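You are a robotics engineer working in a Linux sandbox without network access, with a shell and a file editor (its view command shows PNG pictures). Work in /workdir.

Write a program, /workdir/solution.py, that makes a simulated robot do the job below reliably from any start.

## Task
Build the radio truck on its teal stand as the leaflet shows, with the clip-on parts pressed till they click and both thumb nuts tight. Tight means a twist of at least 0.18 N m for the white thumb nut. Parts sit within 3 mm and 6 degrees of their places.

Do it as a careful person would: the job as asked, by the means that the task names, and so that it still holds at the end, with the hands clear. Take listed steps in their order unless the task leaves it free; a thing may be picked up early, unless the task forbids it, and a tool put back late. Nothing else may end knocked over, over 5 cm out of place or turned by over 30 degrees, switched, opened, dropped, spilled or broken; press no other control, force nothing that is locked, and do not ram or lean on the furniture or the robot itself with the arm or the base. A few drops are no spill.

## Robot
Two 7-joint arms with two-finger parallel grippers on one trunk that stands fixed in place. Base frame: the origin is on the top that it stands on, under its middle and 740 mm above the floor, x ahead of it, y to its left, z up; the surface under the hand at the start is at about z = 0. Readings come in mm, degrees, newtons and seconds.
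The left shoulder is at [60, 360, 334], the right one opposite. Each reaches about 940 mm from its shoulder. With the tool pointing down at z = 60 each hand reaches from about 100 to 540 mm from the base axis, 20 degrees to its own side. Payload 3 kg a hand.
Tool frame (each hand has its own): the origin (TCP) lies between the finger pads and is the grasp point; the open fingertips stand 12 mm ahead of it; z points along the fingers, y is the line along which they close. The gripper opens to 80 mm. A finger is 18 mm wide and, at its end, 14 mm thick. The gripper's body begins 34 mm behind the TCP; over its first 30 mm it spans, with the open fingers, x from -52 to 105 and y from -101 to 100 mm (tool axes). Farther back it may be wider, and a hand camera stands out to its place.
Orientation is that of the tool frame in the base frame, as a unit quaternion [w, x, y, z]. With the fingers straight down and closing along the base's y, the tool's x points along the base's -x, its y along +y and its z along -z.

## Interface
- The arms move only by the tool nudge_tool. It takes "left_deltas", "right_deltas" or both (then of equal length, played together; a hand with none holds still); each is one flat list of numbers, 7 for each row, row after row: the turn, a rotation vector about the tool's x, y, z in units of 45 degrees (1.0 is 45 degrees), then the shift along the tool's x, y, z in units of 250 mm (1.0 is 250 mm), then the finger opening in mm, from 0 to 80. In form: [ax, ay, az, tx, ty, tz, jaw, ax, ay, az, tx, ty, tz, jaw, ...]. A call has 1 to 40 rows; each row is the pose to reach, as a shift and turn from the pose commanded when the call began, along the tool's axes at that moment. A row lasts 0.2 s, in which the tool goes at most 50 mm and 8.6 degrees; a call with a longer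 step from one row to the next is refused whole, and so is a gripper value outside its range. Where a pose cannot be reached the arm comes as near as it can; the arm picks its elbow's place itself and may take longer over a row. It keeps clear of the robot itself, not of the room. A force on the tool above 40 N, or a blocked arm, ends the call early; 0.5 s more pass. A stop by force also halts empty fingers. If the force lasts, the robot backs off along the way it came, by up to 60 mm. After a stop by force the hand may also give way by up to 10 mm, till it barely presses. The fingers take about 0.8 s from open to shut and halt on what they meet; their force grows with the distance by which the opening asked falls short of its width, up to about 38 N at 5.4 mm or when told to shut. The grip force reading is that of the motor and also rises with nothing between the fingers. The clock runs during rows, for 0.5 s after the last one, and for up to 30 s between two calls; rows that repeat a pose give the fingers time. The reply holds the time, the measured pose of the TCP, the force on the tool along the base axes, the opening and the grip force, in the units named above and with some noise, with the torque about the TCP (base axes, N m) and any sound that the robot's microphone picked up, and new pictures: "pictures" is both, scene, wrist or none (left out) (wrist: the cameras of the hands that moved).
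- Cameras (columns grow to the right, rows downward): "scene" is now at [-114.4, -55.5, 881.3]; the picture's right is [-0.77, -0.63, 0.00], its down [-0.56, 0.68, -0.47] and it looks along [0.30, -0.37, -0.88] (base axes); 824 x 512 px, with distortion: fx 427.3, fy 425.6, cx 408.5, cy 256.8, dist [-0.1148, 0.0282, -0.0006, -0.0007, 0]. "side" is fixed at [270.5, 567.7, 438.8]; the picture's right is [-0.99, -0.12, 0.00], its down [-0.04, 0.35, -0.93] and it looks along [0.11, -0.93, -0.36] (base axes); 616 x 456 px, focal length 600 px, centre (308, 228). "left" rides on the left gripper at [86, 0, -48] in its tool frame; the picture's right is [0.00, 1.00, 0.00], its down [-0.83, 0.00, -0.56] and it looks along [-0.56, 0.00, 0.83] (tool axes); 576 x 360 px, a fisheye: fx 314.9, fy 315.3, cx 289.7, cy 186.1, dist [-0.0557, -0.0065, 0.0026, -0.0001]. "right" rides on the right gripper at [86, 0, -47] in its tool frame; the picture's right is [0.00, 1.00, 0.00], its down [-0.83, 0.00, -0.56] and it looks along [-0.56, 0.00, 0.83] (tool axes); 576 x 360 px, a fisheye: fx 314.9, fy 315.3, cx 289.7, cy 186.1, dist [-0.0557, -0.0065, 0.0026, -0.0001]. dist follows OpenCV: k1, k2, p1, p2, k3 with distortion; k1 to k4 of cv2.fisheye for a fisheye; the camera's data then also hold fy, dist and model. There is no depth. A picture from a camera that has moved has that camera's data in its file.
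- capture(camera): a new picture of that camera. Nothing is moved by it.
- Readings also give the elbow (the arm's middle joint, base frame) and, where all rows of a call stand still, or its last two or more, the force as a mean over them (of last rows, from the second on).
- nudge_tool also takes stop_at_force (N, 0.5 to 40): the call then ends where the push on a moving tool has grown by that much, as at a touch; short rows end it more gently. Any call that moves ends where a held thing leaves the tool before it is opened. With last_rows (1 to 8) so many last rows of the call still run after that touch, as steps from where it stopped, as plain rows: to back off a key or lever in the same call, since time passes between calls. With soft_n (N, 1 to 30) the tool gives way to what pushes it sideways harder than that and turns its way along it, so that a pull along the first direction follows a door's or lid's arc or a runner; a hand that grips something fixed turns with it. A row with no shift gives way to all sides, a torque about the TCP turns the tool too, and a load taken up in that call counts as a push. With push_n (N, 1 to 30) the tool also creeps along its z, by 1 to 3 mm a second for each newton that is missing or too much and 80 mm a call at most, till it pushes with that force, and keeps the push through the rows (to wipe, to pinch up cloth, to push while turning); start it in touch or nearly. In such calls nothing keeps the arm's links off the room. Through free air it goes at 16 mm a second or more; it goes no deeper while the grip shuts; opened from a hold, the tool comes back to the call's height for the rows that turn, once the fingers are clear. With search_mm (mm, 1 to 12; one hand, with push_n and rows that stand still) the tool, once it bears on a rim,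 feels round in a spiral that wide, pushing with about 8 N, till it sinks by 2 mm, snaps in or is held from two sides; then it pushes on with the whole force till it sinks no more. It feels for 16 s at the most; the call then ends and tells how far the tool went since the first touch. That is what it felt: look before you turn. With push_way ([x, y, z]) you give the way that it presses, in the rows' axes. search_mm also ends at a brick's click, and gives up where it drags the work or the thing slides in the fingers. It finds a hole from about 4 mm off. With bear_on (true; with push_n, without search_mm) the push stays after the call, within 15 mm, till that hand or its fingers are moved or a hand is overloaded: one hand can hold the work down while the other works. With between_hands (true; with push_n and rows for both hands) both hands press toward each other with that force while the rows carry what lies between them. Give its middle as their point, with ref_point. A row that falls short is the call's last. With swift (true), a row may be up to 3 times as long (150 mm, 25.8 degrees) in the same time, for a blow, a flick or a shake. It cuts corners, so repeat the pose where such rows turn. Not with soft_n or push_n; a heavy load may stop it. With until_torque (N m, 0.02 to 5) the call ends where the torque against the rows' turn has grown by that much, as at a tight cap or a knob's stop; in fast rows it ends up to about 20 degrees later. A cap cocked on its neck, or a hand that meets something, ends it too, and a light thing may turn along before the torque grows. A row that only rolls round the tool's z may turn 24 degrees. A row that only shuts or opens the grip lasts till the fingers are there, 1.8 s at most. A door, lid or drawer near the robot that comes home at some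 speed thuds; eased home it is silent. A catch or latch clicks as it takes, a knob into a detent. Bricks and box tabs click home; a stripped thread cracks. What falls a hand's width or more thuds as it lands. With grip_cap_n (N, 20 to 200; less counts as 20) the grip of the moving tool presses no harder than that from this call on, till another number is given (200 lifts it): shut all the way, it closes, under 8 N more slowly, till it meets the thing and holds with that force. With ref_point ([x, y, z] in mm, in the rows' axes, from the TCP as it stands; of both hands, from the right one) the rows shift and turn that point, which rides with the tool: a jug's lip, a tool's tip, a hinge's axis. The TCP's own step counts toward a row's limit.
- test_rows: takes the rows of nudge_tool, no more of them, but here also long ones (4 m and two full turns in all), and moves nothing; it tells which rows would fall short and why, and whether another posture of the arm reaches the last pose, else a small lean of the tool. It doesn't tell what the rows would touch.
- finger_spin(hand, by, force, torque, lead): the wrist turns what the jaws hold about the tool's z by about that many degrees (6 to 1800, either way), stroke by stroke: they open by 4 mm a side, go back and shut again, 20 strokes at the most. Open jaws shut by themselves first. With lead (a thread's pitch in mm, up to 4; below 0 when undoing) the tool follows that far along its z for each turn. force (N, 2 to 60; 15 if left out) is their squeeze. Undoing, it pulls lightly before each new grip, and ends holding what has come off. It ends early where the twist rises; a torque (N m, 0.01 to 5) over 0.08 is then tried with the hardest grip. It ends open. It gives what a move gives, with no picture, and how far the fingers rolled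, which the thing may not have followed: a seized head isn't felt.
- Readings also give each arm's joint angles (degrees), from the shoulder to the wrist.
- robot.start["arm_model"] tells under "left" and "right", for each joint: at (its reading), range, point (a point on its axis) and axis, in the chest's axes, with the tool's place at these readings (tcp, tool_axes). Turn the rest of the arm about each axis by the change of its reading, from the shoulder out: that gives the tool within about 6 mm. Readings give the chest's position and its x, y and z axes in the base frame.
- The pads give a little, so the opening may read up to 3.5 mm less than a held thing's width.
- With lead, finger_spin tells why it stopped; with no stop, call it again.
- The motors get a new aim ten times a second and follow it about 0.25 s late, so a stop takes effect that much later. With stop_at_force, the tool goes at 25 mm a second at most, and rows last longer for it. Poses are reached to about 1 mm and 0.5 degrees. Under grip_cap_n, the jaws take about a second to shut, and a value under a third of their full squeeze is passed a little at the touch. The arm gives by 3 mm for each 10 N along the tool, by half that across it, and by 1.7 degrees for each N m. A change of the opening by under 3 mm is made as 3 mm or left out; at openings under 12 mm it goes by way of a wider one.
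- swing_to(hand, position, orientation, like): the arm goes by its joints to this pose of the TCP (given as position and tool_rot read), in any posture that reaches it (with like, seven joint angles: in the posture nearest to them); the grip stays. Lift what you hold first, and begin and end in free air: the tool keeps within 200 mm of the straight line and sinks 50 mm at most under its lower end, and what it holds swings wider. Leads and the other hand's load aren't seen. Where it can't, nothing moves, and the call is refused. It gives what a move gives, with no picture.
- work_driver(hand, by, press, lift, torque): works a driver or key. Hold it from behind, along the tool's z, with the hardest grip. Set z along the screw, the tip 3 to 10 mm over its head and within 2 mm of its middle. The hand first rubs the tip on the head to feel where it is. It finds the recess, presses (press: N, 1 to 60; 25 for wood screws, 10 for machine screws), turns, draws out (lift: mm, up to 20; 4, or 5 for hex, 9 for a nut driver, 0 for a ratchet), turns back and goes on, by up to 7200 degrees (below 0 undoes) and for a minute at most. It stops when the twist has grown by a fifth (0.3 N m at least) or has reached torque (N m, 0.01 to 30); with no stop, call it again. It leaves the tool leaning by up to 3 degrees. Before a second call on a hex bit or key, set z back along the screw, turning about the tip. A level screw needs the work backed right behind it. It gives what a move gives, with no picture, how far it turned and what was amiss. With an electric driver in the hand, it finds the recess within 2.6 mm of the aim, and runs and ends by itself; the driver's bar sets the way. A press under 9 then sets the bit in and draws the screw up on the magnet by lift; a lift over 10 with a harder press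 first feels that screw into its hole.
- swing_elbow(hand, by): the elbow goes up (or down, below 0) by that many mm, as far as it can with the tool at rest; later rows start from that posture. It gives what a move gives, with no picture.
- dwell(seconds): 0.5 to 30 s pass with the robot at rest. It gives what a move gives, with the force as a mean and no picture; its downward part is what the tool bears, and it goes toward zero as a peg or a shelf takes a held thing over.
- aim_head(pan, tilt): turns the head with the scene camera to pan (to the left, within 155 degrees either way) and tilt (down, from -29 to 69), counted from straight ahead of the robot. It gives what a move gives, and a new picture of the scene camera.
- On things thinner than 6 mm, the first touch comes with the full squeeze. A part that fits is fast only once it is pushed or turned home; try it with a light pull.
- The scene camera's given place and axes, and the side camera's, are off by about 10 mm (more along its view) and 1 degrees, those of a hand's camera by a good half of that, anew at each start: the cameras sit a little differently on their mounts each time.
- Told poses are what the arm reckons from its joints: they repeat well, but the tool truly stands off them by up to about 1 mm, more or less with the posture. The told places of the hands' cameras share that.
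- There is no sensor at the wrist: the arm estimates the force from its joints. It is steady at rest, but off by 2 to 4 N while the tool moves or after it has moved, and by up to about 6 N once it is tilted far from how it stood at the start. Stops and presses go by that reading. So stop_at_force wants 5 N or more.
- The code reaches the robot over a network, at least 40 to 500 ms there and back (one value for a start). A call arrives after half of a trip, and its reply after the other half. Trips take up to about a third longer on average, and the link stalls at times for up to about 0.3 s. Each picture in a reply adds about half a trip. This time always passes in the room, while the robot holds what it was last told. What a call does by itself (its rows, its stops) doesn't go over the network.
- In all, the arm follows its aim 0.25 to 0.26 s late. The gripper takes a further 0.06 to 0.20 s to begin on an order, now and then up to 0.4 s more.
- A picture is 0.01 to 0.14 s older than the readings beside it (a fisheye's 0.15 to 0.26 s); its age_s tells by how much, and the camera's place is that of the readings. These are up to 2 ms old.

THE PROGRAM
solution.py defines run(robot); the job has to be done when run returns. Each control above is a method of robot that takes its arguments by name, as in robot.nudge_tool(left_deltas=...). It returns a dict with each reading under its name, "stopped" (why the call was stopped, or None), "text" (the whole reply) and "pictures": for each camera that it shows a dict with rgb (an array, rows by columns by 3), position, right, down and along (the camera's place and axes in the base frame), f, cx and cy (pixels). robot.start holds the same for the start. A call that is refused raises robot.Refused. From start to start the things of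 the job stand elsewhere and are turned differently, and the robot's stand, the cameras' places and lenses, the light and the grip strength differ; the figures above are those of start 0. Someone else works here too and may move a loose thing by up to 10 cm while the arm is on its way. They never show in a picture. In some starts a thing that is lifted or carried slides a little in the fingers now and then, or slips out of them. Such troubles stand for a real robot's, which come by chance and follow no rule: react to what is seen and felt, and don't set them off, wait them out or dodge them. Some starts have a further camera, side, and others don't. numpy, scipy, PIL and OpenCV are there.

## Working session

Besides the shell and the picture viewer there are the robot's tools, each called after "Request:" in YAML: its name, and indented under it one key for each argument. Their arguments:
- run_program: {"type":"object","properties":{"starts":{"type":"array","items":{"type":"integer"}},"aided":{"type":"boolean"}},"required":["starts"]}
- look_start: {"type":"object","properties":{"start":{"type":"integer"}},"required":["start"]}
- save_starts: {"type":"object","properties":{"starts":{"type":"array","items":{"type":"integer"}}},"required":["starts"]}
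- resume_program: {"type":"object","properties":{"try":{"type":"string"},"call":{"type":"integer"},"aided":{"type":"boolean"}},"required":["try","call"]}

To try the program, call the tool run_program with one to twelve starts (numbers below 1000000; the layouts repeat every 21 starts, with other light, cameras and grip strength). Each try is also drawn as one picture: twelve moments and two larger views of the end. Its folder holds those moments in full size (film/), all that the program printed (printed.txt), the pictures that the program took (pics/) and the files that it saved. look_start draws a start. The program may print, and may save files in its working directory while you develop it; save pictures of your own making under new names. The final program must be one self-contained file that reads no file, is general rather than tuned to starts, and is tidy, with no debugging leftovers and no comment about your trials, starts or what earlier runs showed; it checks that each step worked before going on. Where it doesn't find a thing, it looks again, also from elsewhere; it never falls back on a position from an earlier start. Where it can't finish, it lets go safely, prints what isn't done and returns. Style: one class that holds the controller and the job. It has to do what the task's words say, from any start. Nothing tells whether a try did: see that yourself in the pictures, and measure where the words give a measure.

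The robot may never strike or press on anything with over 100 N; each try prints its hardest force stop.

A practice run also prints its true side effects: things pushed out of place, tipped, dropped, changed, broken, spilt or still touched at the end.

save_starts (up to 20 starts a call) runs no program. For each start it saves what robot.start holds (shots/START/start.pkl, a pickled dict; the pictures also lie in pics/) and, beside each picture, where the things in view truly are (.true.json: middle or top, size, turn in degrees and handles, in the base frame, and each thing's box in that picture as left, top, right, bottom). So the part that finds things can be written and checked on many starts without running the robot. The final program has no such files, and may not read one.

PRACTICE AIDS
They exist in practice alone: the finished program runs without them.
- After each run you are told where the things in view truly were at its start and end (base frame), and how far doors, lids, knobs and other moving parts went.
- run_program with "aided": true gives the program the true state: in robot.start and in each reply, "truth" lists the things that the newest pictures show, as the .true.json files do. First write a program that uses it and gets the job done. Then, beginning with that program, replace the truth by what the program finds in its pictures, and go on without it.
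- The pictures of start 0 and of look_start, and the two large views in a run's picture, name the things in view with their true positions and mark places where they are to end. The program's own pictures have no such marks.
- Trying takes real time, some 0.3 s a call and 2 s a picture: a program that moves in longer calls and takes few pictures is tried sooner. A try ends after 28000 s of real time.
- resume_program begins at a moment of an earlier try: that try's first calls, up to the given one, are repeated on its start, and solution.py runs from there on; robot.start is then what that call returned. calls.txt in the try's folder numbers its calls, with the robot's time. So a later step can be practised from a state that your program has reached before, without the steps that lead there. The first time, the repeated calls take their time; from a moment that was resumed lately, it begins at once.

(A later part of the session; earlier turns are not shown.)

```bash
cd /workdir; cat src/70_handle.py src/80_job.py
```

```text
    # ------------------------------------------------------------ taking and leaving parts

    def still_fits(self, part, plan, goal):
        """Whether the planned way down still serves if it leads to this goal."""
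        change = max(np.divide(apart(plan.pick.goal, goal), (4, 12)))
        relief = make_relief(self.things(part), self.fixtures, goal[None, :2, 3], plan.pick.slant)
        return change < 1 or (change < 3 and np.isfinite(room_costs(relief, goal, plan.width, [(plan.gap, 1, 0)])[0]))

    def take(self, part, plan):
        """Looks at the part again, grips it as planned and lifts it. Tells whether it hangs in the hand."""
        arm, opening = plan.arm, plan.width + 2 * plan.gap
        part.frame = plan.start
        if not self.hover(arm, plan.pick):
            return False
        arm.jaw = opening
        for height, options in ((40, {}), (0, {"stop_at_force": 12})):
            if not self.check_place(part, [self.look(arm)]):
                return False
            goal = part.frame @ plan.hold
            if not self.still_fits(part, plan, goal):
                self.note("replan", apart(plan.pick.goal, goal))
                return False
            if not self.glide(arm, shift(*height * arm.slant, height) @ goal, rest=2, **options):
                return self.shun(arm, plan.pick)
        width = self.set_jaw(arm, 0)
        miss = untwist(inv(goal) @ self.tool(arm))
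        self.note("shut", width, plan.width, self.state[arm.name + "_grasp_force"], miss)
        if not -2 < plan.width - width < (24 if part.kind in AXLES else 4):
            self.set_jaw(arm, opening)
            part.views = []
            if width < 2:
                part.state = "lost"
                self.phantoms.append((part.kind, part.frame))
            else:
                self.check_place(part, self.look_closely(part))
            return self.shun(arm, plan.pick)
        part.grip, part.width = plan.hold @ twist(miss * [1, 0, 1, 0, 1, 0]), plan.width
        part.state, part.home, part.squeezed, arm.load = "held", False, width, part
        part.marks = imprint(self.look(arm), part.shape, arm.aim @ inv(part.grip), self.truck())
        plan.pick.goal = self.draw_out(arm) @ goal
        plan.start = plan.pick.goal @ inv(plan.hold)
        self.retreat(arm)
        return True

    def draw_out(self, arm):
        """If the part just gripped lies on the table under the truck, draws it out by the shortest way. Gives that shift."""
        part, spot = arm.load, arm.aim[None, :2, 3]
        points = apply(inv(part.grip), thinned_points(part.shape.skin, 4))
        steps = np.array([shift(x, y, 2) for x in range(-72, 73, 6) for y in range(-72, 73, 6)])
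        if apply(arm.aim, points)[:, 2].min() < 10:
            spots, finger = np.vstack([spot - part.shape.radius, spot + part.shape.radius]), FINGER + [0, part.width / 2, 0]
            under = headroom(make_relief(self.truck(), self.easel, spots), steps @ arm.aim, points, 3) < -1
            if under[len(steps) // 2]:
                points = np.vstack([points, finger, finger * [1, -1, 1]])
                hemmed = headroom(make_relief(self.things(), self.fixtures, spots), steps @ arm.aim, points, 3) < -1
                step = steps[np.argmin(norm(steps[:, :2, 3], axis=1) + 200 * under + 30 * hemmed)]
                self.note("draw out", step[:2, 3])
                self.glide(arm, shift(z=2) @ arm.aim)
                self.glide(arm, shift(*step[:2, 3]) @ arm.aim, pace=8, stop_at_force=12)
        return shift(*arm.aim[:2, 3] - spot[0])

    def let_go(self, arm, slack, state, frame):
        part, arm.load = arm.load, None
        part.frame, part.state, part.views = frame, state, []
        for opening in np.r_[np.arange(self.state[arm.name + "_gripper_width"] + 6, part.width + 1, 4), part.width + 2 * slack]:
            self.set_jaw(arm, opening)
        self.retreat(arm)

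    def set_down(self, arm, goal, slack, frame):
        """Lowers the held part till it bears on the table, at the goal at the latest, and leaves it there."""
        self.glide(arm, shift(*25 * arm.slant, 25) @ goal, stop_at_force=20)
        self.glide(arm, shift(z=-0.5) @ goal, rest=2, stop_at_force=9)
        self.let_go(arm, slack, "loose", frame)

    def put_back(self, plan):
        """Returns the held part to where it was taken from or, if no way leads there, puts it down."""
        arm = plan.arm
        self.note("put back")
        if any(self.hover(arm, plan.pick) for _ in range(3)):
            return self.set_down(arm, plan.pick.goal, plan.gap, plan.start)
        return self.put_down(arm)

    def put_down(self, arm):
        """Leaves the held part on whatever lies under the hand."""
        frame, arm.top = arm.aim @ inv(arm.load.grip), arm.aim[2, 3]
        self.glide(arm, shift(z=-apply(frame, arm.load.shape.corners)[:, 2].min()) @ arm.aim, pace=10, stop_at_force=8)
        self.let_go(arm, 4, "lost", arm.aim @ inv(arm.load.grip))

    def carry(self, plan):
        """Brings the held part over its planned place and gives a picture from there; puts it back if that fails or it has slid far."""
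        arm, part = plan.arm, plan.arm.load
        if self.hover(arm, plan.place):
            view = self.check_grip(arm)
            distance, angle = apart(part.grip, plan.hold)
            if distance < 8 and angle < 12 and (part.kind in AXLES or abs(view.opening - part.squeezed) < 2.5):
                return view
        self.shun(arm, plan.pick)
        return self.put_back(plan)

    def drag(self, part, plan):
        """Rests the fingertips on the part and draws it along the table. It may turn or lag, so it then counts as lost."""
        arm = plan.arm
        if self.hover(arm, plan) and self.check_place(part, [self.look(arm)]) and self.reach_down(plan, plan.goal):
            self.sink(arm, shift(z=-4) @ plan.goal)
            start = shift(*give(arm.aim, 5)) @ arm.aim
            self.glide(arm, start, rest=1)
            self.note("drag", part.kind, plan.step[:2, 3], self.force(arm))
            self.glide(arm, plan.step @ start, pace=5, stop_at_force=20)
            self.note("dragged", arm.aim[:3, 3] - start[:3, 3], self.force(arm))
            part.frame, part.state = shift(*(arm.aim - start)[:2, 3]) @ part.frame, "lost"
        self.retreat(arm)

    def move(self, part, plan):
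        if self.take(part, plan) and self.carry(plan):
            self.set_down(plan.arm, plan.target @ part.grip, plan.slack, plan.rest)

    # ------------------------------------------------------------ the job

    def shift_aside(self, part, better_than=np.inf, shunned=None):
        """Moves the part to a better spot, or else one that blocks it, or else drags it. Tells whether anything was tried."""
        plan, action = self.plan_shift(part, shunned), self.move
        if plan is None and better_than == np.inf:
            other = not shunned and self.blocker(part)
            if other and self.shift_aside(other, shunned=part):
                return True
            plan, action = self.plan_drag(part), self.drag
        elif plan and plan.after > better_than:
            return False
        if plan:
            self.note("shift", part.kind, plan.arm.name, plan.cost, *((plan.after, plan.rest[:2, 3]) if action == self.move else ()))
            self.attempt(action, part, plan)
        return bool(plan)

    def ready(self, part):
        """Shifts parts till this one can go straight to its seat, and gives the plan for that, or None."""
        for _ in range(6):
            if part.state != "loose":
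                break
            plan = self.plan_fitting(part)
            if (plan and plan.cost < 2.6) or not self.shift_aside(part, plan.cost - 0.8 if plan else np.inf):
                return plan
        return None

    def clear_site(self):
        """Moves away the parts that the truck would cover or hem in."""
        for part in sorted(self.parts[1:], key=lambda each: each.state == "loose" and -apply(each.frame, each.shape.corners)[:, 2].max()):
            for _ in range(4):
                if part.state != "loose" or self.truck_distance(part) > 110:
                    break
                plan = self.plan_fitting(part) if self.truck_distance(part) > (70 if part.kind == "aerial" else 12) else None
                if plan and plan.cost < 3:
                    break
                before = part.frame
                if not self.shift_aside(part, plan.cost - 0.8 if plan else np.inf) or (plan and apart(before, part.frame)[0] > 30):
                    break

    def choose_twin(self, part):
        """Of two like parts that are still to be fitted, makes the handier one the part."""
        twin = next((each for each in self.parts[part.step + 1:] if each.kind == part.kind), None)
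        if twin and twin.state == part.state == "loose":
            costs = []
            for _ in range(2):
                costs.append(sum(plan.cost if plan else 6 for plan in map(self.plan_fitting, (part, twin))))
                if len(costs) == 1 or costs[1] > costs[0]:
                    part.frame, part.views, twin.frame, twin.views = twin.frame, twin.views, part.frame, part.views

    def attempt(self, action, *arguments):
        """Carries an action out, and then looks for the parts that have slipped or gone missing on the way."""
        known = [part for part in self.parts if part.state != "lost"]
        try:
            action(*arguments)
        except InterruptedError as slip:
            print(slip)
        for part in known:
            if part.state == "lost":
                self.seek(part)

    def advance(self, part):
        """Does what is next for a part that is not yet home."""
        if part.state == "lost":
            return self.seek(part)
        if part.state == "fitted":
            return self.retighten(part) if part.kind == "nut" else self.thumb(part)
        self.choose_twin(part)
        plan = self.ready(part)
        if plan:
            self.note("==", part.kind, plan.arm.name, plan.cost, untwist(plan.hold @ inv(DOWN)).round().astype(int).tolist(),
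                      plan.gap, plan.slack, [int(np.degrees(np.arccos(-way.goal[2, 2]))) for way in (plan.pick, plan.place)])
            views, before = self.preview(part, plan), self.parts[:part.step]
            for each in before if part.kind == "body" and views else ():
                if each.kind in AXLES + ("battery",):
                    self.inspect(each, views)
            if all(each.home for each in before) and self.take(part, plan):
                self.deliver(part, plan, views)
        elif part.state == "loose":
            self.note("no plan", part.kind, part.frame[:3, 3], part.frame[2, :3])
            views = self.look_closely(part)
            self.check_place(part, views)
            self.review(views)

    def assemble(self):
        """Fits the parts in the leaflet's order, till all are home or one has failed too often."""
        for part in iter(lambda: next((each for each in self.parts if not each.home), None), None):
            part.tries += 3 if part.state == "lost" else 1
            if part.tries > 12:
                break
            self.attempt(self.advance, part)

    def prepare(self):
        """Finds the parts and clears the site. Tells whether there is a stand to build on."""
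        if not self.find_stand():
            return False
        self.take_stock()
        for part in self.parts:
            if part.state == "lost":
                self.seek(part)
        self.clear_site()
        return True

    def build(self):
        try:
            if self.prepare():
                self.assemble()
        finally:
            self.finish()

    def finish(self):
        """Puts down what is still held, takes the hands clear and says what is not done."""
        for arm in self.arms:
            if arm.load:
                self.attempt(self.put_down, arm)
            self.park(arm)
        missing = [kind for step, (kind, _, _) in enumerate(STEPS) if step >= len(self.parts) or not self.parts[step].home]
        print("Not fitted: " + ", ".join(missing) if missing else "The truck is built.")


def run(robot):
    TruckBuilder(robot).build()
```

```bash
cd /workdir; cat src/55_find.py src/20_parts.py
```

```text
    # ------------------------------------------------------------ keeping track of the parts

    def open_table(self, chart, border):
        points = np.dstack([chart.grid, np.full(chart.seen.shape, 5)])
        free = depths(self.easel, points.reshape(-1, 3)).min(1).reshape(chart.seen.shape) > 0
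        return free & (points[..., 1] > self.wall - 10) & (points[..., 1] < border)

    def listed(self, places, kind, frame):
        """Whether this place of a part is among the (kind, frame) pairs."""
        shape = self.kit[kind]
        return any(each == kind and norm(apply(place - frame, shape.middle)) < 4
                   and min(apart(place, turned)[1] for turned in frame @ shape.symmetries) < 15 for each, place in places)

    def doubt(self, kind, frame, earlier):
        """How much speaks against a find: it reaches into the leaflet, has been looked for there in vain, has another side up
        than before, or the earlier pictures show it there already although no such part lay there."""
        shape = self.kit[kind]
        middle = apply(frame, shape.middle)
        if (depths(self.easel, apply(frame, shape.skin[::3])).min(1) < -4).mean() > 0.15:
            return 1
        if self.listed(self.phantoms, kind, frame):
            return 0.5
        ups = [part.frame[2, :3] for part in self.parts if part.kind == kind and part.state == "lost" and part.frame is not None]
        turned = 0.12 * all(((frame @ shape.symmetries)[:, 2, :3] @ up).max() < 0.9 for up in ups) - 0.04 if ups else 0
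        if any(each is shape and norm(apply(place, shape.middle) - middle) < 25 for each, place in self.first_places):
            return turned
        return turned + max(0, support(best_views(earlier, middle, 4), shape, frame, self.first_places)[0] - 0.12) * 2

    def assign(self, chart, views, border, tumbled, earlier=()):
        """Gives the lost parts the places at which the chart shows them."""
        kinds, allowed = [part.kind for part in self.parts if part.state == "lost"], self.open_table(chart, border)
        for kind, frame, merit in find_parts(chart, views, self.kit, kinds, self.things(), allowed, tumbled,
                                             lambda kind, frame: self.doubt(kind, frame, earlier)):
            part = next(part for part in self.parts if part.kind == kind and part.state == "lost")
            if tumbled or merit < 0.8:
                self.note("found", kind, merit, apply(frame, part.shape.middle), frame[2, :3])
            part.frame, part.state = frame, "loose"
            part.views = best_views(views, apply(frame, part.shape.middle), 5)
        self.sort_axles()

    def sort_axles(self):
        """Swaps the axles' places if the gear is seen on the one taken for the plain one."""
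        geared, plain = axles = [part for part in self.parts if part.kind in AXLES]
        if geared.state == plain.state == "loose":
            frames = [right_way(axle.views, geared.shape, axle.frame, self.things(axle)) for axle in axles]
            gears = [mark_support(axle.views, geared.shape, frame, self.things(axle)) for axle, frame in zip(axles, frames)]
            self.note("gears", gears)
            if gears[1] > gears[0] + 0.2:
                plain.frame, geared.frame = frames
                plain.views, geared.views = geared.views, plain.views

    def take_stock(self):
        """Finds the wall, the leaflets and the parts."""
        views = self.look_round()
        x, y = self.stand.frame[:2, 3]
        chart = make_map(views, (-30, y - 620), (x + 340, y + 470))
        self.set_room(find_wall(chart, y - 450) or self.wall, find_easels(chart, x + 150) or [(x + 170, -1500, 1500)], self.border)
        for step, (kind, carrier, place) in enumerate(STEPS):
            carrier = next(part for part in self.parts + [self.stand] if part.kind == carrier)
            self.parts.append(Record(kind=kind, shape=self.kit[kind], carrier=carrier, seat=shift(*place), step=step,
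                                     state="lost", home=False, frame=None, tries=0))
        self.assign(chart, views, self.border - 15, False)
        self.first_views, self.first_places = views, self.things()

    def seek(self, part):
        """Looks for a lost part round where it was last seen, then all over the table. Tells whether it was found."""
        if part.frame is not None and part.carrier.state == "fitted" and apart(part.frame, self.seat_frame(part))[0] < 90:
            self.inspect(part, [])
        x, y = self.stand.frame[:2, 3]
        whole = np.array([-30, self.wall - 60]), np.array([x + 340, self.border + 220])
        areas = [(*whole, 340), (*whole, 260)]
        if part.frame is not None:
            middle = apply(part.frame, part.shape.middle)[:2]
            areas.insert(0, (middle - 125 - part.shape.radius, middle + 125 + part.shape.radius, 250))
        for low, high, distance in areas:
            if part.state != "lost":
                break
            cells, views = self.table_cells(low, high), []
            wanted = np.full(len(cells), 3.5)
            for arm in self.by_reach((low + high) / 2):
                if np.maximum(wanted, 0).sum() > 0.3 * len(cells):
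                    views += self.survey(arm, cells, wanted, distance)
            self.review(views)
            self.assign(make_map(views, low, high, self.truck()), views, self.border + 220, True,
                        self.first_views if distance != 260 and part.frame is not None else ())
            self.note("seek", part.kind, len(views), [each.kind for each in self.parts if each.state == "lost"])
        if part.state == "lost":
            self.phantoms = [(kind, frame) for kind, frame in self.phantoms if kind != part.kind]
        return part.state != "lost"

    def review(self, views):
        """Counts those loose parts as lost that the pictures should show and do not."""
        for part in self.parts:
            near = part.state == "loose" and best_views(views, apply(part.frame, part.shape.middle), 4)
            if near and support(near, part.shape, part.frame, self.things(part))[1] > 60:
                merit = merit_of(near, part.shape, settle(near, part.shape, part.frame, self.things(part)), self.things(part))
                if merit < 0.5:
                    self.note("review", part.kind, merit)
                if merit < 0.28:
                    part.state = "lost"

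    def check_place(self, part, views):
        """Refits a loose part to new pictures. Tells whether it still lies about where it was thought to; else it is lost.

        A single picture has to show it well if it was just put there, and counts for nothing against a place found twice."""
        others, single = self.things(part), len(views) == 1
        least = (0.5 if single and not part.views else 0.4) - 0.1 * bool(part.shape.gleam)
        if support(views, part.shape, part.frame, others)[1] < 15:
            return True
        frame = pin_down(views, part.shape, part.frame, others, 6, 0.04)
        merit = merit_of(views, part.shape, frame, others)
        if merit_of(part.views, part.shape, frame, others) > merit_of(part.views, part.shape, part.frame, others) - 0.25:
            views = part.views[-6:] + views
            frame = pin_down(views, part.shape, frame, others, 1.5, 0.02)
        self.note("place", part.kind, merit, untwist(inv(part.frame) @ frame), len(views))
        if merit < least and not (single and self.listed(self.missed, part.kind, part.frame)):
            part.state = "lost"
            (self.missed if single else self.phantoms).append((part.kind, part.frame))
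            return False
        frame = right_way(views, part.shape, frame, others, part.frame[2, :3])
        part.frame, part.views = min(frame @ part.shape.symmetries, key=lambda each: apart(each, part.frame)[1]), views
        return True

    def check_grip(self, arm, knocked=False):
        """Takes a picture, and follows the held part if it has slid in the fingers, by its weight or by a knock."""
        part, view = arm.load, self.look(arm)
        slide = track(view, part.marks, 30 if knocked else 5, self.truck())
        if not np.allclose(slide, np.eye(4)):
            self.note("SLID", untwist(slide)[[0, 2, 4]])
        part.grip = part.grip @ inv(slide)
        part.marks = imprint(view, part.shape, view.tool @ inv(part.grip), self.truck())
        view.blockers.append((part.shape, view.tool @ inv(part.grip)))
        return view

    def locate(self, part, views):
        """The part's seat as the pictures show it, by its carrier and all that is clipped to that."""
        carrier = part.carrier
        group = [carrier] + [each for each in self.parts if each.home and each.carrier is carrier and each.kind in CLIPPED]
        members = [(each.shape, each.seat if each is not carrier else np.eye(4)) for each in group]
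        frame = fit(views, members, carrier.frame, (1.5, 1.5, 0.7, 0.3, 0.3, 0.7), others=self.things(*group))
        self.note("carrier", untwist(inv(carrier.frame) @ frame), support(views, carrier.shape, frame, self.things(carrier)))
        return frame @ part.seat

    def tipped(self, part, seat, view):
        """Whether the picture shows the truck tipped over the stand's edge toward the held part's seat."""
        correction, scores = seat @ inv(self.seat_frame(part)), []
        view.blockers.append((part.shape, view.tool @ inv(part.grip)))
        angles = np.array([angle for angle in np.arange(-7.5, 8, 0.5) if angle * part.seat[0, 3] >= 0])
        for angle in angles:
            edge = self.stand.frame @ shift(42 * np.sign(angle), 0, 33)
            truck = [(shape, correction @ edge @ turn("y", angle) @ inv(edge) @ frame) for shape, frame in self.truck()]
            scores.append(sum(np.prod(support([view], *member, truck[:index] + truck[index + 1:], 0.4))
                              for index, member in enumerate(truck)))
        self.note("tipped", np.round(scores[::2]).astype(int).tolist())
        return np.max(scores, where=abs(angles) > 1.7, initial=0) > 1.2 * np.max(scores, where=abs(angles) < 1.2, initial=0) + 10

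    def inspect(self, part, views):
        """Makes sure that a part is on its seat, from more sides if these pictures leave doubt.

        If it is not, it counts as loose where it is seen, or as lost."""
        others, slack = self.things(part), 8 if part.kind == "nut" else 5.5 if part.kind in CLIPPED else 4
        for closely in (False, True):
            views = self.look_closely(part) if closely else views
            if not views:
                continue
            seat = self.locate(part, views)
            frame, merit = find_near(views, part.shape, seat, others)
            out = depths(part.shape, apply(inv(seat) @ frame, part.shape.corners)).min(1).max()
            self.note("inspect", part.kind, out, merit, untwist(inv(seat) @ frame))
            if out < slack and merit > (0.3 if closely else 0.4):
                part.frame, part.state = self.seat_frame(part), "fitted"
                part.home = part.home or part.kind not in CLIPPED + ("nut",)
                return
            part.frame, part.state, part.views = frame, "loose" if merit > 0.45 else "lost", views
        part.home = False

# ---------------------------------------------------------------- the kit (x to the truck's front, z up)

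BOTH = (-1, 1)


def stud(x, y, z):
    return peg(x, y, z, z + 3.6, 2.9, "stud")


def hoop(x, y, z0, z1, radius, colour):
    """Two legs and a top bar with rounded corners."""
    solids = [rod((x, 4 - y, z1), (x, y - 4, z1), radius, colour)]
    for s in BOTH:
        solids += [peg(x, s * y, z0, z1 - 4, radius, colour),
                   rod((x, s * (y + 0.2), z1 - 4.8), (x, s * (y - 4.8), z1 + 0.2), radius, colour)]
    return solids


def sockets(y):
    return [peg(0, s * y, -0.1, 1, 3.1, "hole") for s in BOTH]


def stand_solids():
    return ([box(-59.7, 59.7, -39.8, 39.8, 0, 5.6, "teal"), box(-41.7, 41.7, -18.8, 18.8, 5.6, 33, "teal"),
             peg(-25, 0, 33, 39.8, 4.9, "metal"), peg(25, 0, 33, 39.8, 2.9, "metal")]
            + [peg(s * 53, t * 33, 5.6, 6.6, 2.7, "metal") for s in BOTH for t in BOTH])


def chassis_solids():
    solids = [box(-117.9, 117.9, -25.9, 25.9, 0, 8, "grey"), peg(-25, 0, -0.1, 8.1, 5.3, "hole"),
              peg(25, 0, -0.1, 8.1, 3.3, "hole")]
    for s in BOTH:
        solids += [peg(s * 90, 0, 8, 64.5, 2.9, "metal"), stud(-57.6, s * 7, 8), stud(37, s * 9, 8),
                   box(-60, 60, s * 23.1, s * 25.9, 8, 12, "grey"), box(-36, 16.5, s * 14.3, s * 17, 8, 13, "grey"),
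                   box(s * 23.8 - 9.7, s * 26.3 - 9.7, -17, 17, 8, 13, "grey")]
        for t in BOTH:
            solids += [stud(s * 110, t * 12, 8)]
            solids += [box(s * 72 + u * 3.4, s * 72 + u * 12, t * 23.1, t * 25.9, 8, 27.8, "grey") for u in BOTH]
    return solids


def body_solids():
    solids = [box(-115.6, 113.4, -27.7, 27.7, 5, 13.8, "red"), box(-30.8, 32.8, -23.6, 23.6, 13.8, 15.5, "black"),
              box(41, 113.4, -27.7, 27.7, 13.8, 31, "red"), peg(-90, 0, 0, 13.9, 3.6, "hole"),
              peg(90, 0, 0, 31.1, 3.6, "hole")]
    for s in BOTH:
        solids += [stud(-48, s * 12, 13.8), stud(-9.6, s * 9, 15.5), stud(53.2, s * 16, 31)]
    return solids


def axle_solids(geared):
    solids = [disc(-27, 27, 0, 3, "metal")] + [disc(14.4, 19.2, 0, 8.5, "orange")] * geared
    for s in BOTH:
        solids += [disc(s * 35, s * 51.2, 0, 27.6, "black"), disc(s * 32.1, s * 35, 0, 23.9, "black", 27.6),
                   disc(s * 51.2, s * 54, 0, 27.6, "black", 23.9), disc(s * 31.8, s * 54.3, 0, 16.9, "yellow"),
                   disc(s * 26.8, s * 32, 0, 3.2, "yellow", 9.2)]
    return solids


SOLIDS = {
    "stand": stand_solids(),
    "chassis": chassis_solids(),
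    "motor": [box(-8.8, 8.8, -13, 13, 0, 4.8, "metal"), disc(-7.8, 11.6, 11.2, 8.4, "metal"),
              disc(-12.8, -7.8, 11.2, 8.4, "blue"), disc(12.4, 19.6, 11.2, 5.4, "brass")],
    "battery": [box(-22.6, 22.6, -13.1, 13.1, 0.4, 16.2, "green")],
    "receiver": [box(-10.8, 10.8, -15.8, 15.8, 0, 16, "blue")]
                + [box(-7.2, 7.2, y - 1.1, y + 1.1, 15, 16.2, "hole") for y in (-9, -3, 3, 9)] + sockets(9),
    "geared axle": axle_solids(True),
    "plain axle": axle_solids(False),
    "bumper": [box(-8, 8, -26, 26, 0, 12, "black"), box(-16.3, -8, -28.8, 28.8, 0, 12.6, "black")]
              + [box(-16.7, -15, s * 15.7, s * 26.3, 2.5, 9, "red") for s in BOTH] + sockets(12),
    "bull bar": [box(-8, 8, -25.9, 25.9, 0, 8, "metal"), box(8, 16.8, -28.6, 28.6, 0, 12.5, "metal")]
                + hoop(12.8, 17.1, 12.5, 35.3, 2.5, "metal") + sockets(12),
    "body": body_solids(),
    "spare wheel": [peg(0, 0, 3, 15, 26.8, "black"), peg(0, 0, 0, 3, 24, "black", 26.8),
                    peg(0, 0, 15, 17.9, 26.8, "black", 24), peg(0, 0, -0.1, 18.1, 16.4, "yellow"),
                    peg(0, 0, -0.2, 18.2, 3.6, "hole")],
    "nut": [peg(0, 0, 0, 13.6, 12.9, "white"), peg(0, 0, -0.1, 13.7, 4.9, "brass"), peg(0, 0, -0.2, 13.8, 3.1, "hole")],
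    "roll bar": [box(-8.8, 8.8, -26.8, 26.8, 0, 7.9, "black")] + hoop(0, 22, 7.9, 55, 3.3, "black") + sockets(12),
    "seat": [box(-12.9, 12.9, -16.9, 16.9, 0, 11.6, "yellow"),
             slab([(-12.5, 11.6), (-5, 11.6), (-8.8, 32), (-14.9, 32)], -16.6, 16.6, "yellow")] + sockets(9),
    "exhaust": [peg(0, 0, 0, 26.4, 7, "metal"), peg(0, 0, 26.4, 28.8, 7, "metal", 4.1), peg(0, 0, 28.8, 41.9, 4.1, "metal"),
                peg(0, 0, -0.1, 1, 3.1, "hole")],
    "aerial": [peg(0, 0, 0, 17.4, 6.9, "orange"), peg(0, 0, 17.4, 82.6, 1.3, "orange"), peg(0, 0, 82.6, 91.2, 2.9, "orange")],
    "cab": [slab([(-34.7, 0), (34.7, 0), (34.7, 22.5), (23.2, 48.3), (-34.7, 48.3)], -26.8, 26.8, "red")]
           + [stud(0, s * 15.8, 48.3) for s in BOTH],
    "beacon": [peg(0, 0, 0, 12, 7.3, "amber"), peg(0, 0, 12, 15.4, 7.3, "amber", 6), peg(0, 0, -0.1, 1, 3.1, "hole")],
}

# Where the polished exhaust mirrors the lights when it lies; its outline is faint, for there it mirrors the table.
GLEAM = [peg(0, 0, 1, 26, 2.3, "white"), peg(0, 0, 29.5, 41, 1.5, "white")]


def spins(axis, count):
    return np.array([turn(axis, 360 * index / count) for index in range(count)])


def flipped(frames, flip):
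    return np.concatenate([frames, frames @ flip])


SYMMETRIES = dict.fromkeys(SOLIDS, spins("z", 1))
SYMMETRIES.update(dict.fromkeys(("battery", "receiver", "roll bar"), spins("z", 2)))
SYMMETRIES.update(dict.fromkeys(("exhaust", "aerial", "beacon"), spins("z", 24)))
SYMMETRIES.update({kind: flipped(spins("z", 24), shift(z=height) @ turn("y", 180))
                   for kind, height in (("spare wheel", 17.9), ("nut", 13.6))})
SYMMETRIES.update({"geared axle": spins("y", 24), "plain axle": flipped(spins("y", 24), turn("z", 180))})


def socket_marks(*ys):
    ring = spins("z", 8)[:, :3, 0]
    return [(ring * 1.2 + [0, y, -0.2], ring * 5.4 + [0, y, -0.2], (0, 0, -0.4)) for y in ys]


def patch(xs, ys, z):
    return np.array([(x, y, z) for x in xs for y in ys], float)


# Parts that look much the same when turned over or round: that turn, and the marks that tell the two ways apart.
# A mark has points on it, points beside it, and their least difference in red over green, blue over green and brightness.
TELLTALES = {
    "battery": (shift(z=16.6) @ turn("x", 180),
                [(patch(range(-14, 15, 2), range(-7, 8), 16.3), patch((-19.5, 19.5), range(-8, 9, 2), 16.3), (0.07, 0, 0))]),
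    "receiver": (shift(z=16) @ turn("x", 180),
                 [(patch(range(-5, 6, 2), (-3, 3), 16.3), patch((-5, 0, 5), (-13, 13), 16.3), (0, 0, -0.13))]),
    "bumper": (shift(z=12) @ turn("x", 180), socket_marks(-12, 12)),
    "beacon": (shift(z=15.4) @ turn("x", 180), socket_marks(0)),
    "geared axle": (turn("z", 180), [(*(spins("y", 12)[:, :3, 0] * 8.7 + [0, y, 0] for y in (16.8, 0)), (0.32, 0, 0))]),
}


def hand_solids(opening):
    """The fingers, the gripper's body and its camera in the tool frame."""
    solids = []
    for s in BOTH:
        y0, y1 = s * opening / 2, s * (opening / 2 + 14)
        knuckle = box(-11, 11, y0 + s * 2, y1 + s * 12, -36, -22, "")[0]
        solids += [box(-9, 9, y0, y1, -6, 12, "finger"), (np.vstack([box(-9, 9, y0, y1, -6, -5, "")[0], knuckle]), "finger")]
    return solids + [slab([(-19, -33), (19, -33), (32, -62), (32, -110), (-32, -110), (-32, -62)], -103, 103, "palm"),
                     box(-53, -28, -16, 16, -83, -41, "palm"), peg(0, 0, -260, -100, 52, "palm"),
                     slab([(71, -64), (92, -44), (113, -65), (92, -85)], -17, 17, "camera"),
                     rod((28, 0, -93), (78, 0, -71), 9, "camera")]


# The edges of a finger's dark pad that the hand's camera sees, in the tool frame with the fingers shut.
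PAD_EDGES = np.array([[(8.8, 9.5, -3), (8.8, 9.5, 9)], [(7.3, 9.05, -4.3), (-3, 8.75, -4.4)], [(8.8, 2.3, 10.7), (8.8, 8.3, 10.7)]])


def mount_solids():
    """The fixed parts of the robot: the feet of the arms, and the head's mast with its clamp."""
    solids = [peg(5, 0, 0, 54, 47, ""), peg(5, 0, 54, 86, 43, ""), box(-80, 74, -26, 26, 86, 108, ""),
              rod((-22, 0, 108), (-170, 0, 860), 38, ""), peg(-140, 0, 820, 980, 90, "")]
    for s in BOTH:
        heel = [(x, s * 360 + t * y, z) for t in BOTH for x, y, top in ((62, 96, 12), (-95, 72, 12), (60, 64, 140), (-95, 52, 80))
                for z in (0, top)]
        solids += [peg(60, s * 360, 0, 155, 68, ""), peg(60, s * 360, 140, 290, 62, ""), (np.array(heel, float), "")]
    return solids


def barred_solids(radius):
    """The space round the arms' feet into which the robot does not let its hands go."""
    rings = [(0, -19), (28, -5), (60, 0), (125, 0), (175, -13), (215, -54)]
    return [(np.vstack([peg(60, s * 360, z, z + 1, radius + less, "")[0] for z, less in rings]), "barred") for s in BOTH]


def backdrop_solids(feet, back):
    """Leaflets that lean back from their feet (x, and the span in y), with their props, and the wall at x = back."""
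    return ([slab([(x, 0), (x + 165, 268), (x + 400, 268), (x + 400, 0)], y0, y1, "") for x, y0, y1 in feet]
            + [box(back, back + 900, -2000, 2000, 0, 2000, "")])


# In the leaflet's order: each part, what it goes on, and where on that.
STEPS = (("chassis", "stand", (0, 0, 34)), ("motor", "chassis", (-57.6, 0, 8)), ("battery", "chassis", (-9.7, 0, 8)),
         ("receiver", "chassis", (37, 0, 8)), ("geared axle", "chassis", (-72, 0, 19)), ("plain axle", "chassis", (72, 0, 19)),
         ("bumper", "chassis", (-110, 0, 8)), ("bull bar", "chassis", (110, 0, 8)), ("body", "chassis", (0, 0, 22.6)),
         ("spare wheel", "body", (-90, 0, 13.8)), ("nut", "chassis", (-90, 0, 54.3)), ("nut", "chassis", (90, 0, 53.6)),
         ("roll bar", "body", (-48, 0, 14.2)), ("seat", "body", (-9.6, 0, 17)), ("exhaust", "body", (53.2, -16, 31.3)),
         ("aerial", "body", (53.2, 16, 31.3)), ("cab", "body", (1, 0, 13.8)), ("beacon", "cab", (0, -15.8, 48.5)),
         ("beacon", "cab", (0, 15.8, 48.5)))
CLIPPED = ("motor", "receiver", "bumper", "bull bar", "roll bar", "seat", "exhaust", "aerial", "cab", "beacon")
# How high a part stands over its seat while it rests on top of the studs.
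STUD = 3.7
# The pitch of the posts' thread, and how far above its seat a nut begins on it.
PITCH, THREAD = 1.0, 6.0
# How far above its seat a part first meets what it goes on; studs stand 4 mm high.
ENTRIES = {"chassis": 7, "battery": 6, "geared axle": 12, "plain axle": 12, "body": 37, "spare wheel": 28, "nut": 11}
# Parts that hide their seat from the hand's camera.
HIDING = ("chassis", "body", "spare wheel", "nut", "cab")
# Parts far out on the chassis, which tips off its stand unless its other end is held down while they are pressed.
OUTBOARD = ("motor", "bumper", "bull bar")
# Parts that would fall off if they were let go before they click.
OVERHANGING = ("bull bar",)
```

```bash
cd /workdir; cat dev/off.py dev/t_x.py dev/t_all.py dev/wrap.py dev/res.sh build.sh dev/ed.py
```

```text
from wrap import *
from fake import Fake
def offline(run,n,start=None):
    d=glob.glob(f'/workdir/runs/{run}*')[0]; b=Dev(Fake((start if start is not None else int(d.split('start')[-1]))%21)); b.load(run,n); b.loud=True
    for a in b.arms: b.robot.q[a.name]=PARK.copy()
    b.state.update(b.robot.reply()); return b
def why(b,part,targets,around=None,there=None,lean=180,tag=''):
    h=b.holds[part.kind]; starts=part.frame@part.shape.symmetries; picks,places=starts[:,None]@h.frames,targets[:40,None]@h.frames
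    ex=np.where(-places[...,2,2]<np.cos(np.radians(lean)),np.inf,0)
    bd=h.costs+least_costs(h,starts,0,75)+least_costs(h,targets,0,min(lean,75)); g=np.flatnonzero(np.isfinite(bd))
    sp=lambda F:np.vstack([F[:,:2,3]-part.shape.radius-30,F[:,:2,3]+part.shape.radius+30])
    A=make_relief(b.things(part) if around is None else around,b.fixtures,sp(starts)); B=make_relief(b.things(part) if there is None else there,b.fixtures,sp(targets))
    g=np.random.default_rng(0).permutation(g)[:max(60,2400//len(picks))]
    t,_=room_costs(A,picks[:,g],h.widths[g],TAKING); l,_=room_costs(B,places[:,g],h.widths[g],LEAVING); f=np.array([hold_fits(h,i) for i in g])
    ft,fl=np.isfinite(t).any(0)&f,np.isfinite(l).any(0)&f; s=''
    for a in b.arms:
        s+=' %s pick %d place %d'%(a.name,sum(b.approach(a,picks[:,g[i]],t[:,i],(part.shape,inv(h.frames[g[i]])),PARK) is not None for i in np.flatnonzero(ft)[:20]),sum(b.approach(a,places[:,g[i]],l[:,i],(part.shape,inv(h.frames[g[i]])),PARK) is not None for i in np.flatnonzero(fl)[:20]))
    print(tag,part.kind,part.frame[:3,3].round(),'n',len(g),'take',ft.sum(),'leave',fl.sum(),'all',(ft&fl).sum(),s,flush=True)
from t_drag import *
for a in sys.argv[1:]:
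    b,p=case(a); t=time.time(); b.loud=True
    o=b.blocker(p); print(a,'blocker',o and (o.kind,o.frame[:3,3]),'%.0fs'%(time.time()-t))
    pl=b.plan_drag(p); print(' drag',pl and (pl.arm.name,pl.cost,pl.goal[:3,3],pl.goal[:3,2],pl.goal[:3,0],pl.step[:2,3],pl.opening),'%.0fs'%(time.time()-t))
from wrap import *
from sv import true_frames
from fake import Fake
import sys
def setup(n):
    b=Dev(Fake(n)); b.loud=True; b.quiet=('shift',); b.save=lambda:0; st=pickle.load(open(f'/workdir/dev/stock/stock{n}.pkl','rb')); b.set_stand(st[0]); b.set_room(*st[1])
    for a in b.arms: b.robot.q[a.name]=PARK.copy()
    b.state.update(b.robot.reply()); TF=true_frames(n,b.kit)
    for (kind,carrier,place),(f,state) in zip(STEPS,st[2]):
        if state=='lost': f=[T for k,T in TF if k==kind][0]
        b.parts.append(Record(kind=kind,shape=b.kit[kind],carrier=next(p for p in b.parts+[b.stand] if p.kind==carrier),seat=shift(*place),state='loose',step=len(b.parts),home=False,frame=f,tries=0,views=[]))
    b.out=[]
    def move(p,pl): b.out.append('>%s:%s%.1f/%.1f'%(p.kind[:4],pl.arm.name[0],pl.cost,pl.after)+('' if abs(pl.rest[2,:3]@p.frame[2,:3])>0.95 and pl.rest[2,2]*p.frame[2,2]>-0.5 else str(pl.rest[2,:3].round().astype(int)).replace(' ',''))); p.frame=pl.rest
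    b.move=move
    def drag(p,pl): b.out.append('DRAG:%s:%s%.1f%s'%(p.kind[:4],pl.arm.name[0],pl.cost,pl.step[:2,3].round())); p.frame=pl.step@p.frame
    b.drag=drag
    return b
def drop(b,p,rng,pose,lo,hi,gap):
    p.state='lost'
    while p.state=='lost':
        T=shift(rng.uniform(lo[0],hi[0]),b.stand.frame[1,3]+rng.uniform(lo[1],hi[1]))@turn('z',rng.uniform(0,360))@p.shape.templates[pose].pose; P=apply(T,p.shape.skin[::3])
        if min(cdist(P,apply(f,s.skin[::5])).min() for s,f in b.things())>gap and depths(b.mounts,P).min()>gap and depths(b.easel,P).min()>0 and P[:,1].min()>b.wall: p.frame,p.state=T,'loose'
def fit_all(b,parts):
    for p in parts: p.frame,p.state,p.home=b.seat_frame(p),'fitted',True
def sim(n):
    b=setup(n); out=b.out; t0=time.time()
    b.clear_site(); out.append('(%.0fs)'%(time.time()-t0))
    for p in b.parts:
        t=time.time(); b.choose_twin(p); pl=b.ready(p)
        if not pl or pl.cost>2.6 or time.time()-t>25: out.append('%s=%s'%(p.kind[:5].upper(),'%s%.1f'%(pl.arm.name[0],pl.cost) if pl else 'XX')+('(%.0fs)'%(time.time()-t) if time.time()-t>25 else ''))
        if not pl: pickle.dump([(q.frame,q.state) for q in b.parts],open(f'/tmp/fail{n}_{p.step}.pkl','wb'))
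        fit_all(b,[p])
    import resource
    print(n,b.stand.frame[:2,3],'%.0fs'%(time.time()-t0),'%dMB'%(resource.getrusage(0).ru_maxrss//1000),' '.join(out),flush=True)
if __name__=='__main__':
  for n in map(int,sys.argv[1:]): sim(n)
"development wrapper: logs calls and pictures"
from sol import *
import pickle,time,traceback,copy,glob
np.set_printoptions(suppress=True,precision=2,linewidth=200)
def strip(v):
    return Record(**{k:x for k,x in vars(v).items() if k not in('smooth','fields','image')})
def dress(v):
    if v.rgb.ndim<3: v.rgb=cv2.imdecode(v.rgb,1)
    if not hasattr(v,'image'): v.image=(v.rgb.tobytes(),v.rgb.shape)
    return v
def fmt(x):
    if isinstance(x,(float,np.floating)): return '%.2f'%x
    if isinstance(x,(tuple,list,np.ndarray)): return '['+' '.join(('%.1f'%y if len(x)>2 else fmt(y)) if isinstance(y,(float,np.floating)) else fmt(y) for y in x)+']'
    return str(x)
class Counting:
    def __init__(s,robot,b): s.__dict__.update(robot=robot,b=b)
    def __getattr__(s,name):
        x=getattr(s.robot,name)
        if name in('Refused','reply') or not callable(x): return x
        def f(**k):
            r=x(**k); s.b.n+=1; return r
        return f
class Dev(TruckBuilder):
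    quiet=(); loud=False
    def __init__(s,robot):
        s.t0=time.time(); s.n=0; s.trace=[]; s.truth=[]; s.views=[]
        if 'left' not in robot.start.get('pictures',{}) or 'right' not in robot.start['pictures']: robot.start['pictures']=pickle.load(open('/workdir/shots/0/start.pkl','rb'))['pictures']
        super().__init__(Counting(robot,s))
    def note(s,*a):
        if a[0] not in s.quiet: s.log(s.n,*map(fmt,a))
    def log(s,*a):
        if s.loud: print(*a)
        else:
            with open('log.txt','a') as f: print(*a,file=f)
    def call(s,control,**k):
        try: r=super().call(control,**k)
        except InterruptedError:
            s.log(s.n,'  SLIP',(s.state['stopped'] or '')[:50],[l for l in s.state['text'].splitlines() if l.startswith('heard')]); raise
        if r['stopped']=='refused': s.log(s.n,'  refused',control,k.get('hand')); return r
        s.trace.append(control[0] if k.get('pictures','none')=='none' else 'P')
        if r.get('truth'): s.truth=r['truth']
        if r['stopped']: s.log(s.n,'  stopped',control[:5],r['stopped'][:95].replace('stopped in row','row').replace('the force on the tool changed by as much as was asked','touch').split(';')[0],*[fmt(s.force(a)) for a in s.arms if a.name+'_deltas' in k or k.get('hand')==a.name])
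        for l in r['text'].splitlines():
            if l.startswith('heard'): s.log(s.n,'  ',l)
        return r
    def arrived(s,arm,goal):
        ok=super().arrived(arm,goal)
        if not ok and not s.state['stopped']: s.note('  short',arm.name,s.tool(arm)[:3,3],s.tool(arm)[:3,3]-goal[:3,3],apart(s.tool(arm),goal)[1],s.joints(arm).round().astype(int).tolist(),[l[l.find('('):][:90] for l in s.state['text'].splitlines() if 'short' in l or 'reach' in l][:1])
        return ok
    def set_room(s,*a): s.room=a; super().set_room(*a)
    def look(s,arm):
        v=super().look(arm); v.hand=arm.name; v.n=s.n; w=strip(v); w.truth=s.truth; w.rgb=cv2.imencode('.png',np.ascontiguousarray(v.rgb))[1]
        w.things=[(p.kind,p.frame.copy() if p.state!='held' else s.tool([a for a in s.arms if a.load is p][0])@inv(p.grip),p.state) for p in s.parts+[s.stand] if p.state!='lost']
        with open('views.pkl','ab') as f: pickle.dump(w,f)
        return v
    def save(s):
        parts=[{k:(x if k!='views' else [v.n for v in x]) for k,x in vars(p).items() if k not in('shape','carrier')} for p in s.parts]
        arms=[dict(top=a.top,slant=a.slant,jaw=a.jaw,correction=a.correction,aim=a.aim,camera=a.camera,load=[i for i,p in enumerate(s.parts) if p is a.load]) for a in s.arms]
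        pickle.dump(dict(n=s.n,parts=parts,arms=arms,stand=s.stand.frame,room=s.room,extra=getattr(s,'extra',None),parents=getattr(s,'parents',[]),failures=[(a.name,g) for a,g in s.failures],first=[v.n for v in s.first_views],places=[([k for k in s.kit if s.kit[k] is h][0],f) for h,f in s.first_places],phantoms=s.phantoms,missed=s.missed,joints=[s.joints(a) for a in s.arms]),open('state%d.pkl'%s.n,'wb'))
    def load(s,run,n):
        d=pickle.load(open(glob.glob(f'/workdir/runs/{run}*/state{n}.pkl')[0],'rb')); s.n=d['n']; s.set_stand(d['stand']); s.set_room(*(d['room'] if len(d['room'])==3 else (d['room'][0],[(c[:,0].min(),c[:,1].min(),c[:,1].max()) for c in d['room'][2].corners.reshape(-1,8,3)],d['room'][1]))); s.extra=d['extra']; s.parents=d.get('parents',[])+[(run,n)]; s.saved=d
        pool={v.n:v for r,m in s.parents for v in views_of(r) if v.n<=m}; get=lambda v:dress(v) if not isinstance(v,int) else get(pool[v])
        for v in pool.values(): v.frame=v.told@d['arms'][v.hand=='right']['correction']; v.blockers[0]=(s.screens,np.eye(4))
        s.failures=[(s.arms[a=='right'],g) for a,g in d.get('failures',[])]
        s.first_views=[get(v) for v in d.get('first',[])]; s.first_places=[(s.kit[k],f) for k,f in d.get('places',[])]; s.phantoms=d.get('phantoms',[]); s.missed=d.get('missed',[])
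        for p,(kind,carrier,place) in zip(d['parts'],STEPS):
            q=Record(**{'tries':0,'home':p['state']=='fitted','frame':None,**p}); q.shape=s.kit[kind]; q.carrier=next(x for x in s.parts+[s.stand] if x.kind==carrier); q.seat=shift(*place); q.step=len(s.parts); q.views=[get(v) for v in p.get('views',[])]; s.parts.append(q)
        for a,x in zip(s.arms,d['arms']):
            vars(a).update(x); a.load=s.parts[x['load'][0]] if x['load'] else None
    def advance(s,p):
        s.note('--',p.kind,p.tries,'%.0fs'%(time.time()-s.t0)); return super().advance(p)
    def attempt(s,*a):
        s.save(); return super().attempt(*a)
    def report(s):
        import resource; print('calls',s.n,'%.0f s'%(time.time()-s.t0),'cpu %.0f'%time.process_time(),'MB',resource.getrusage(0).ru_maxrss//1000)
    def part(s,kind,i=0): return [p for p in s.parts if p.kind==kind][i]
    def force(s,arm): return np.array(s.state[arm.name+'_contact_force'],float)
def views_of(run):
    f=glob.glob(f'/workdir/runs/{run}*/views.pkl'); out=[]
    if not f: return out
    f=open(f[0],'rb')
    while True:
        try: x=pickle.load(f)
        except EOFError: return out
        out+=x if isinstance(x,list) else [x]
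def runner(body,cls=Dev):
    def run(robot):
        b=cls(robot)
        try: body(b)
        except Exception: print(traceback.format_exc()[-900:])
        b.report()
    return run
#!/bin/bash
# res.sh RUN_startS n : solution.py continues the job from that saved state
cat > /workdir/solution.py <<F
import sys,os; sys.path.insert(0,'/workdir/dev')
from wrap import *
def body(b):
    b.load('$1',$2)
    for p in b.parts: p.tries=0
    try: ${3:-b.assemble()}
    finally: b.finish()
run=runner(body)
F
#!/bin/bash
cat /workdir/src/[0-9]*.py > /workdir/dev/sol.py
def sub(path, *pairs):
    path=path if path.startswith('/') else __import__('glob').glob('/workdir/src/%s*'%path)[0]
    s=open(path).read()
    for a,b in pairs:
        assert s.count(a)==1,(path,a,s.count(a)); s=s.replace(a,b)
    open(path,'w').write(s)
```

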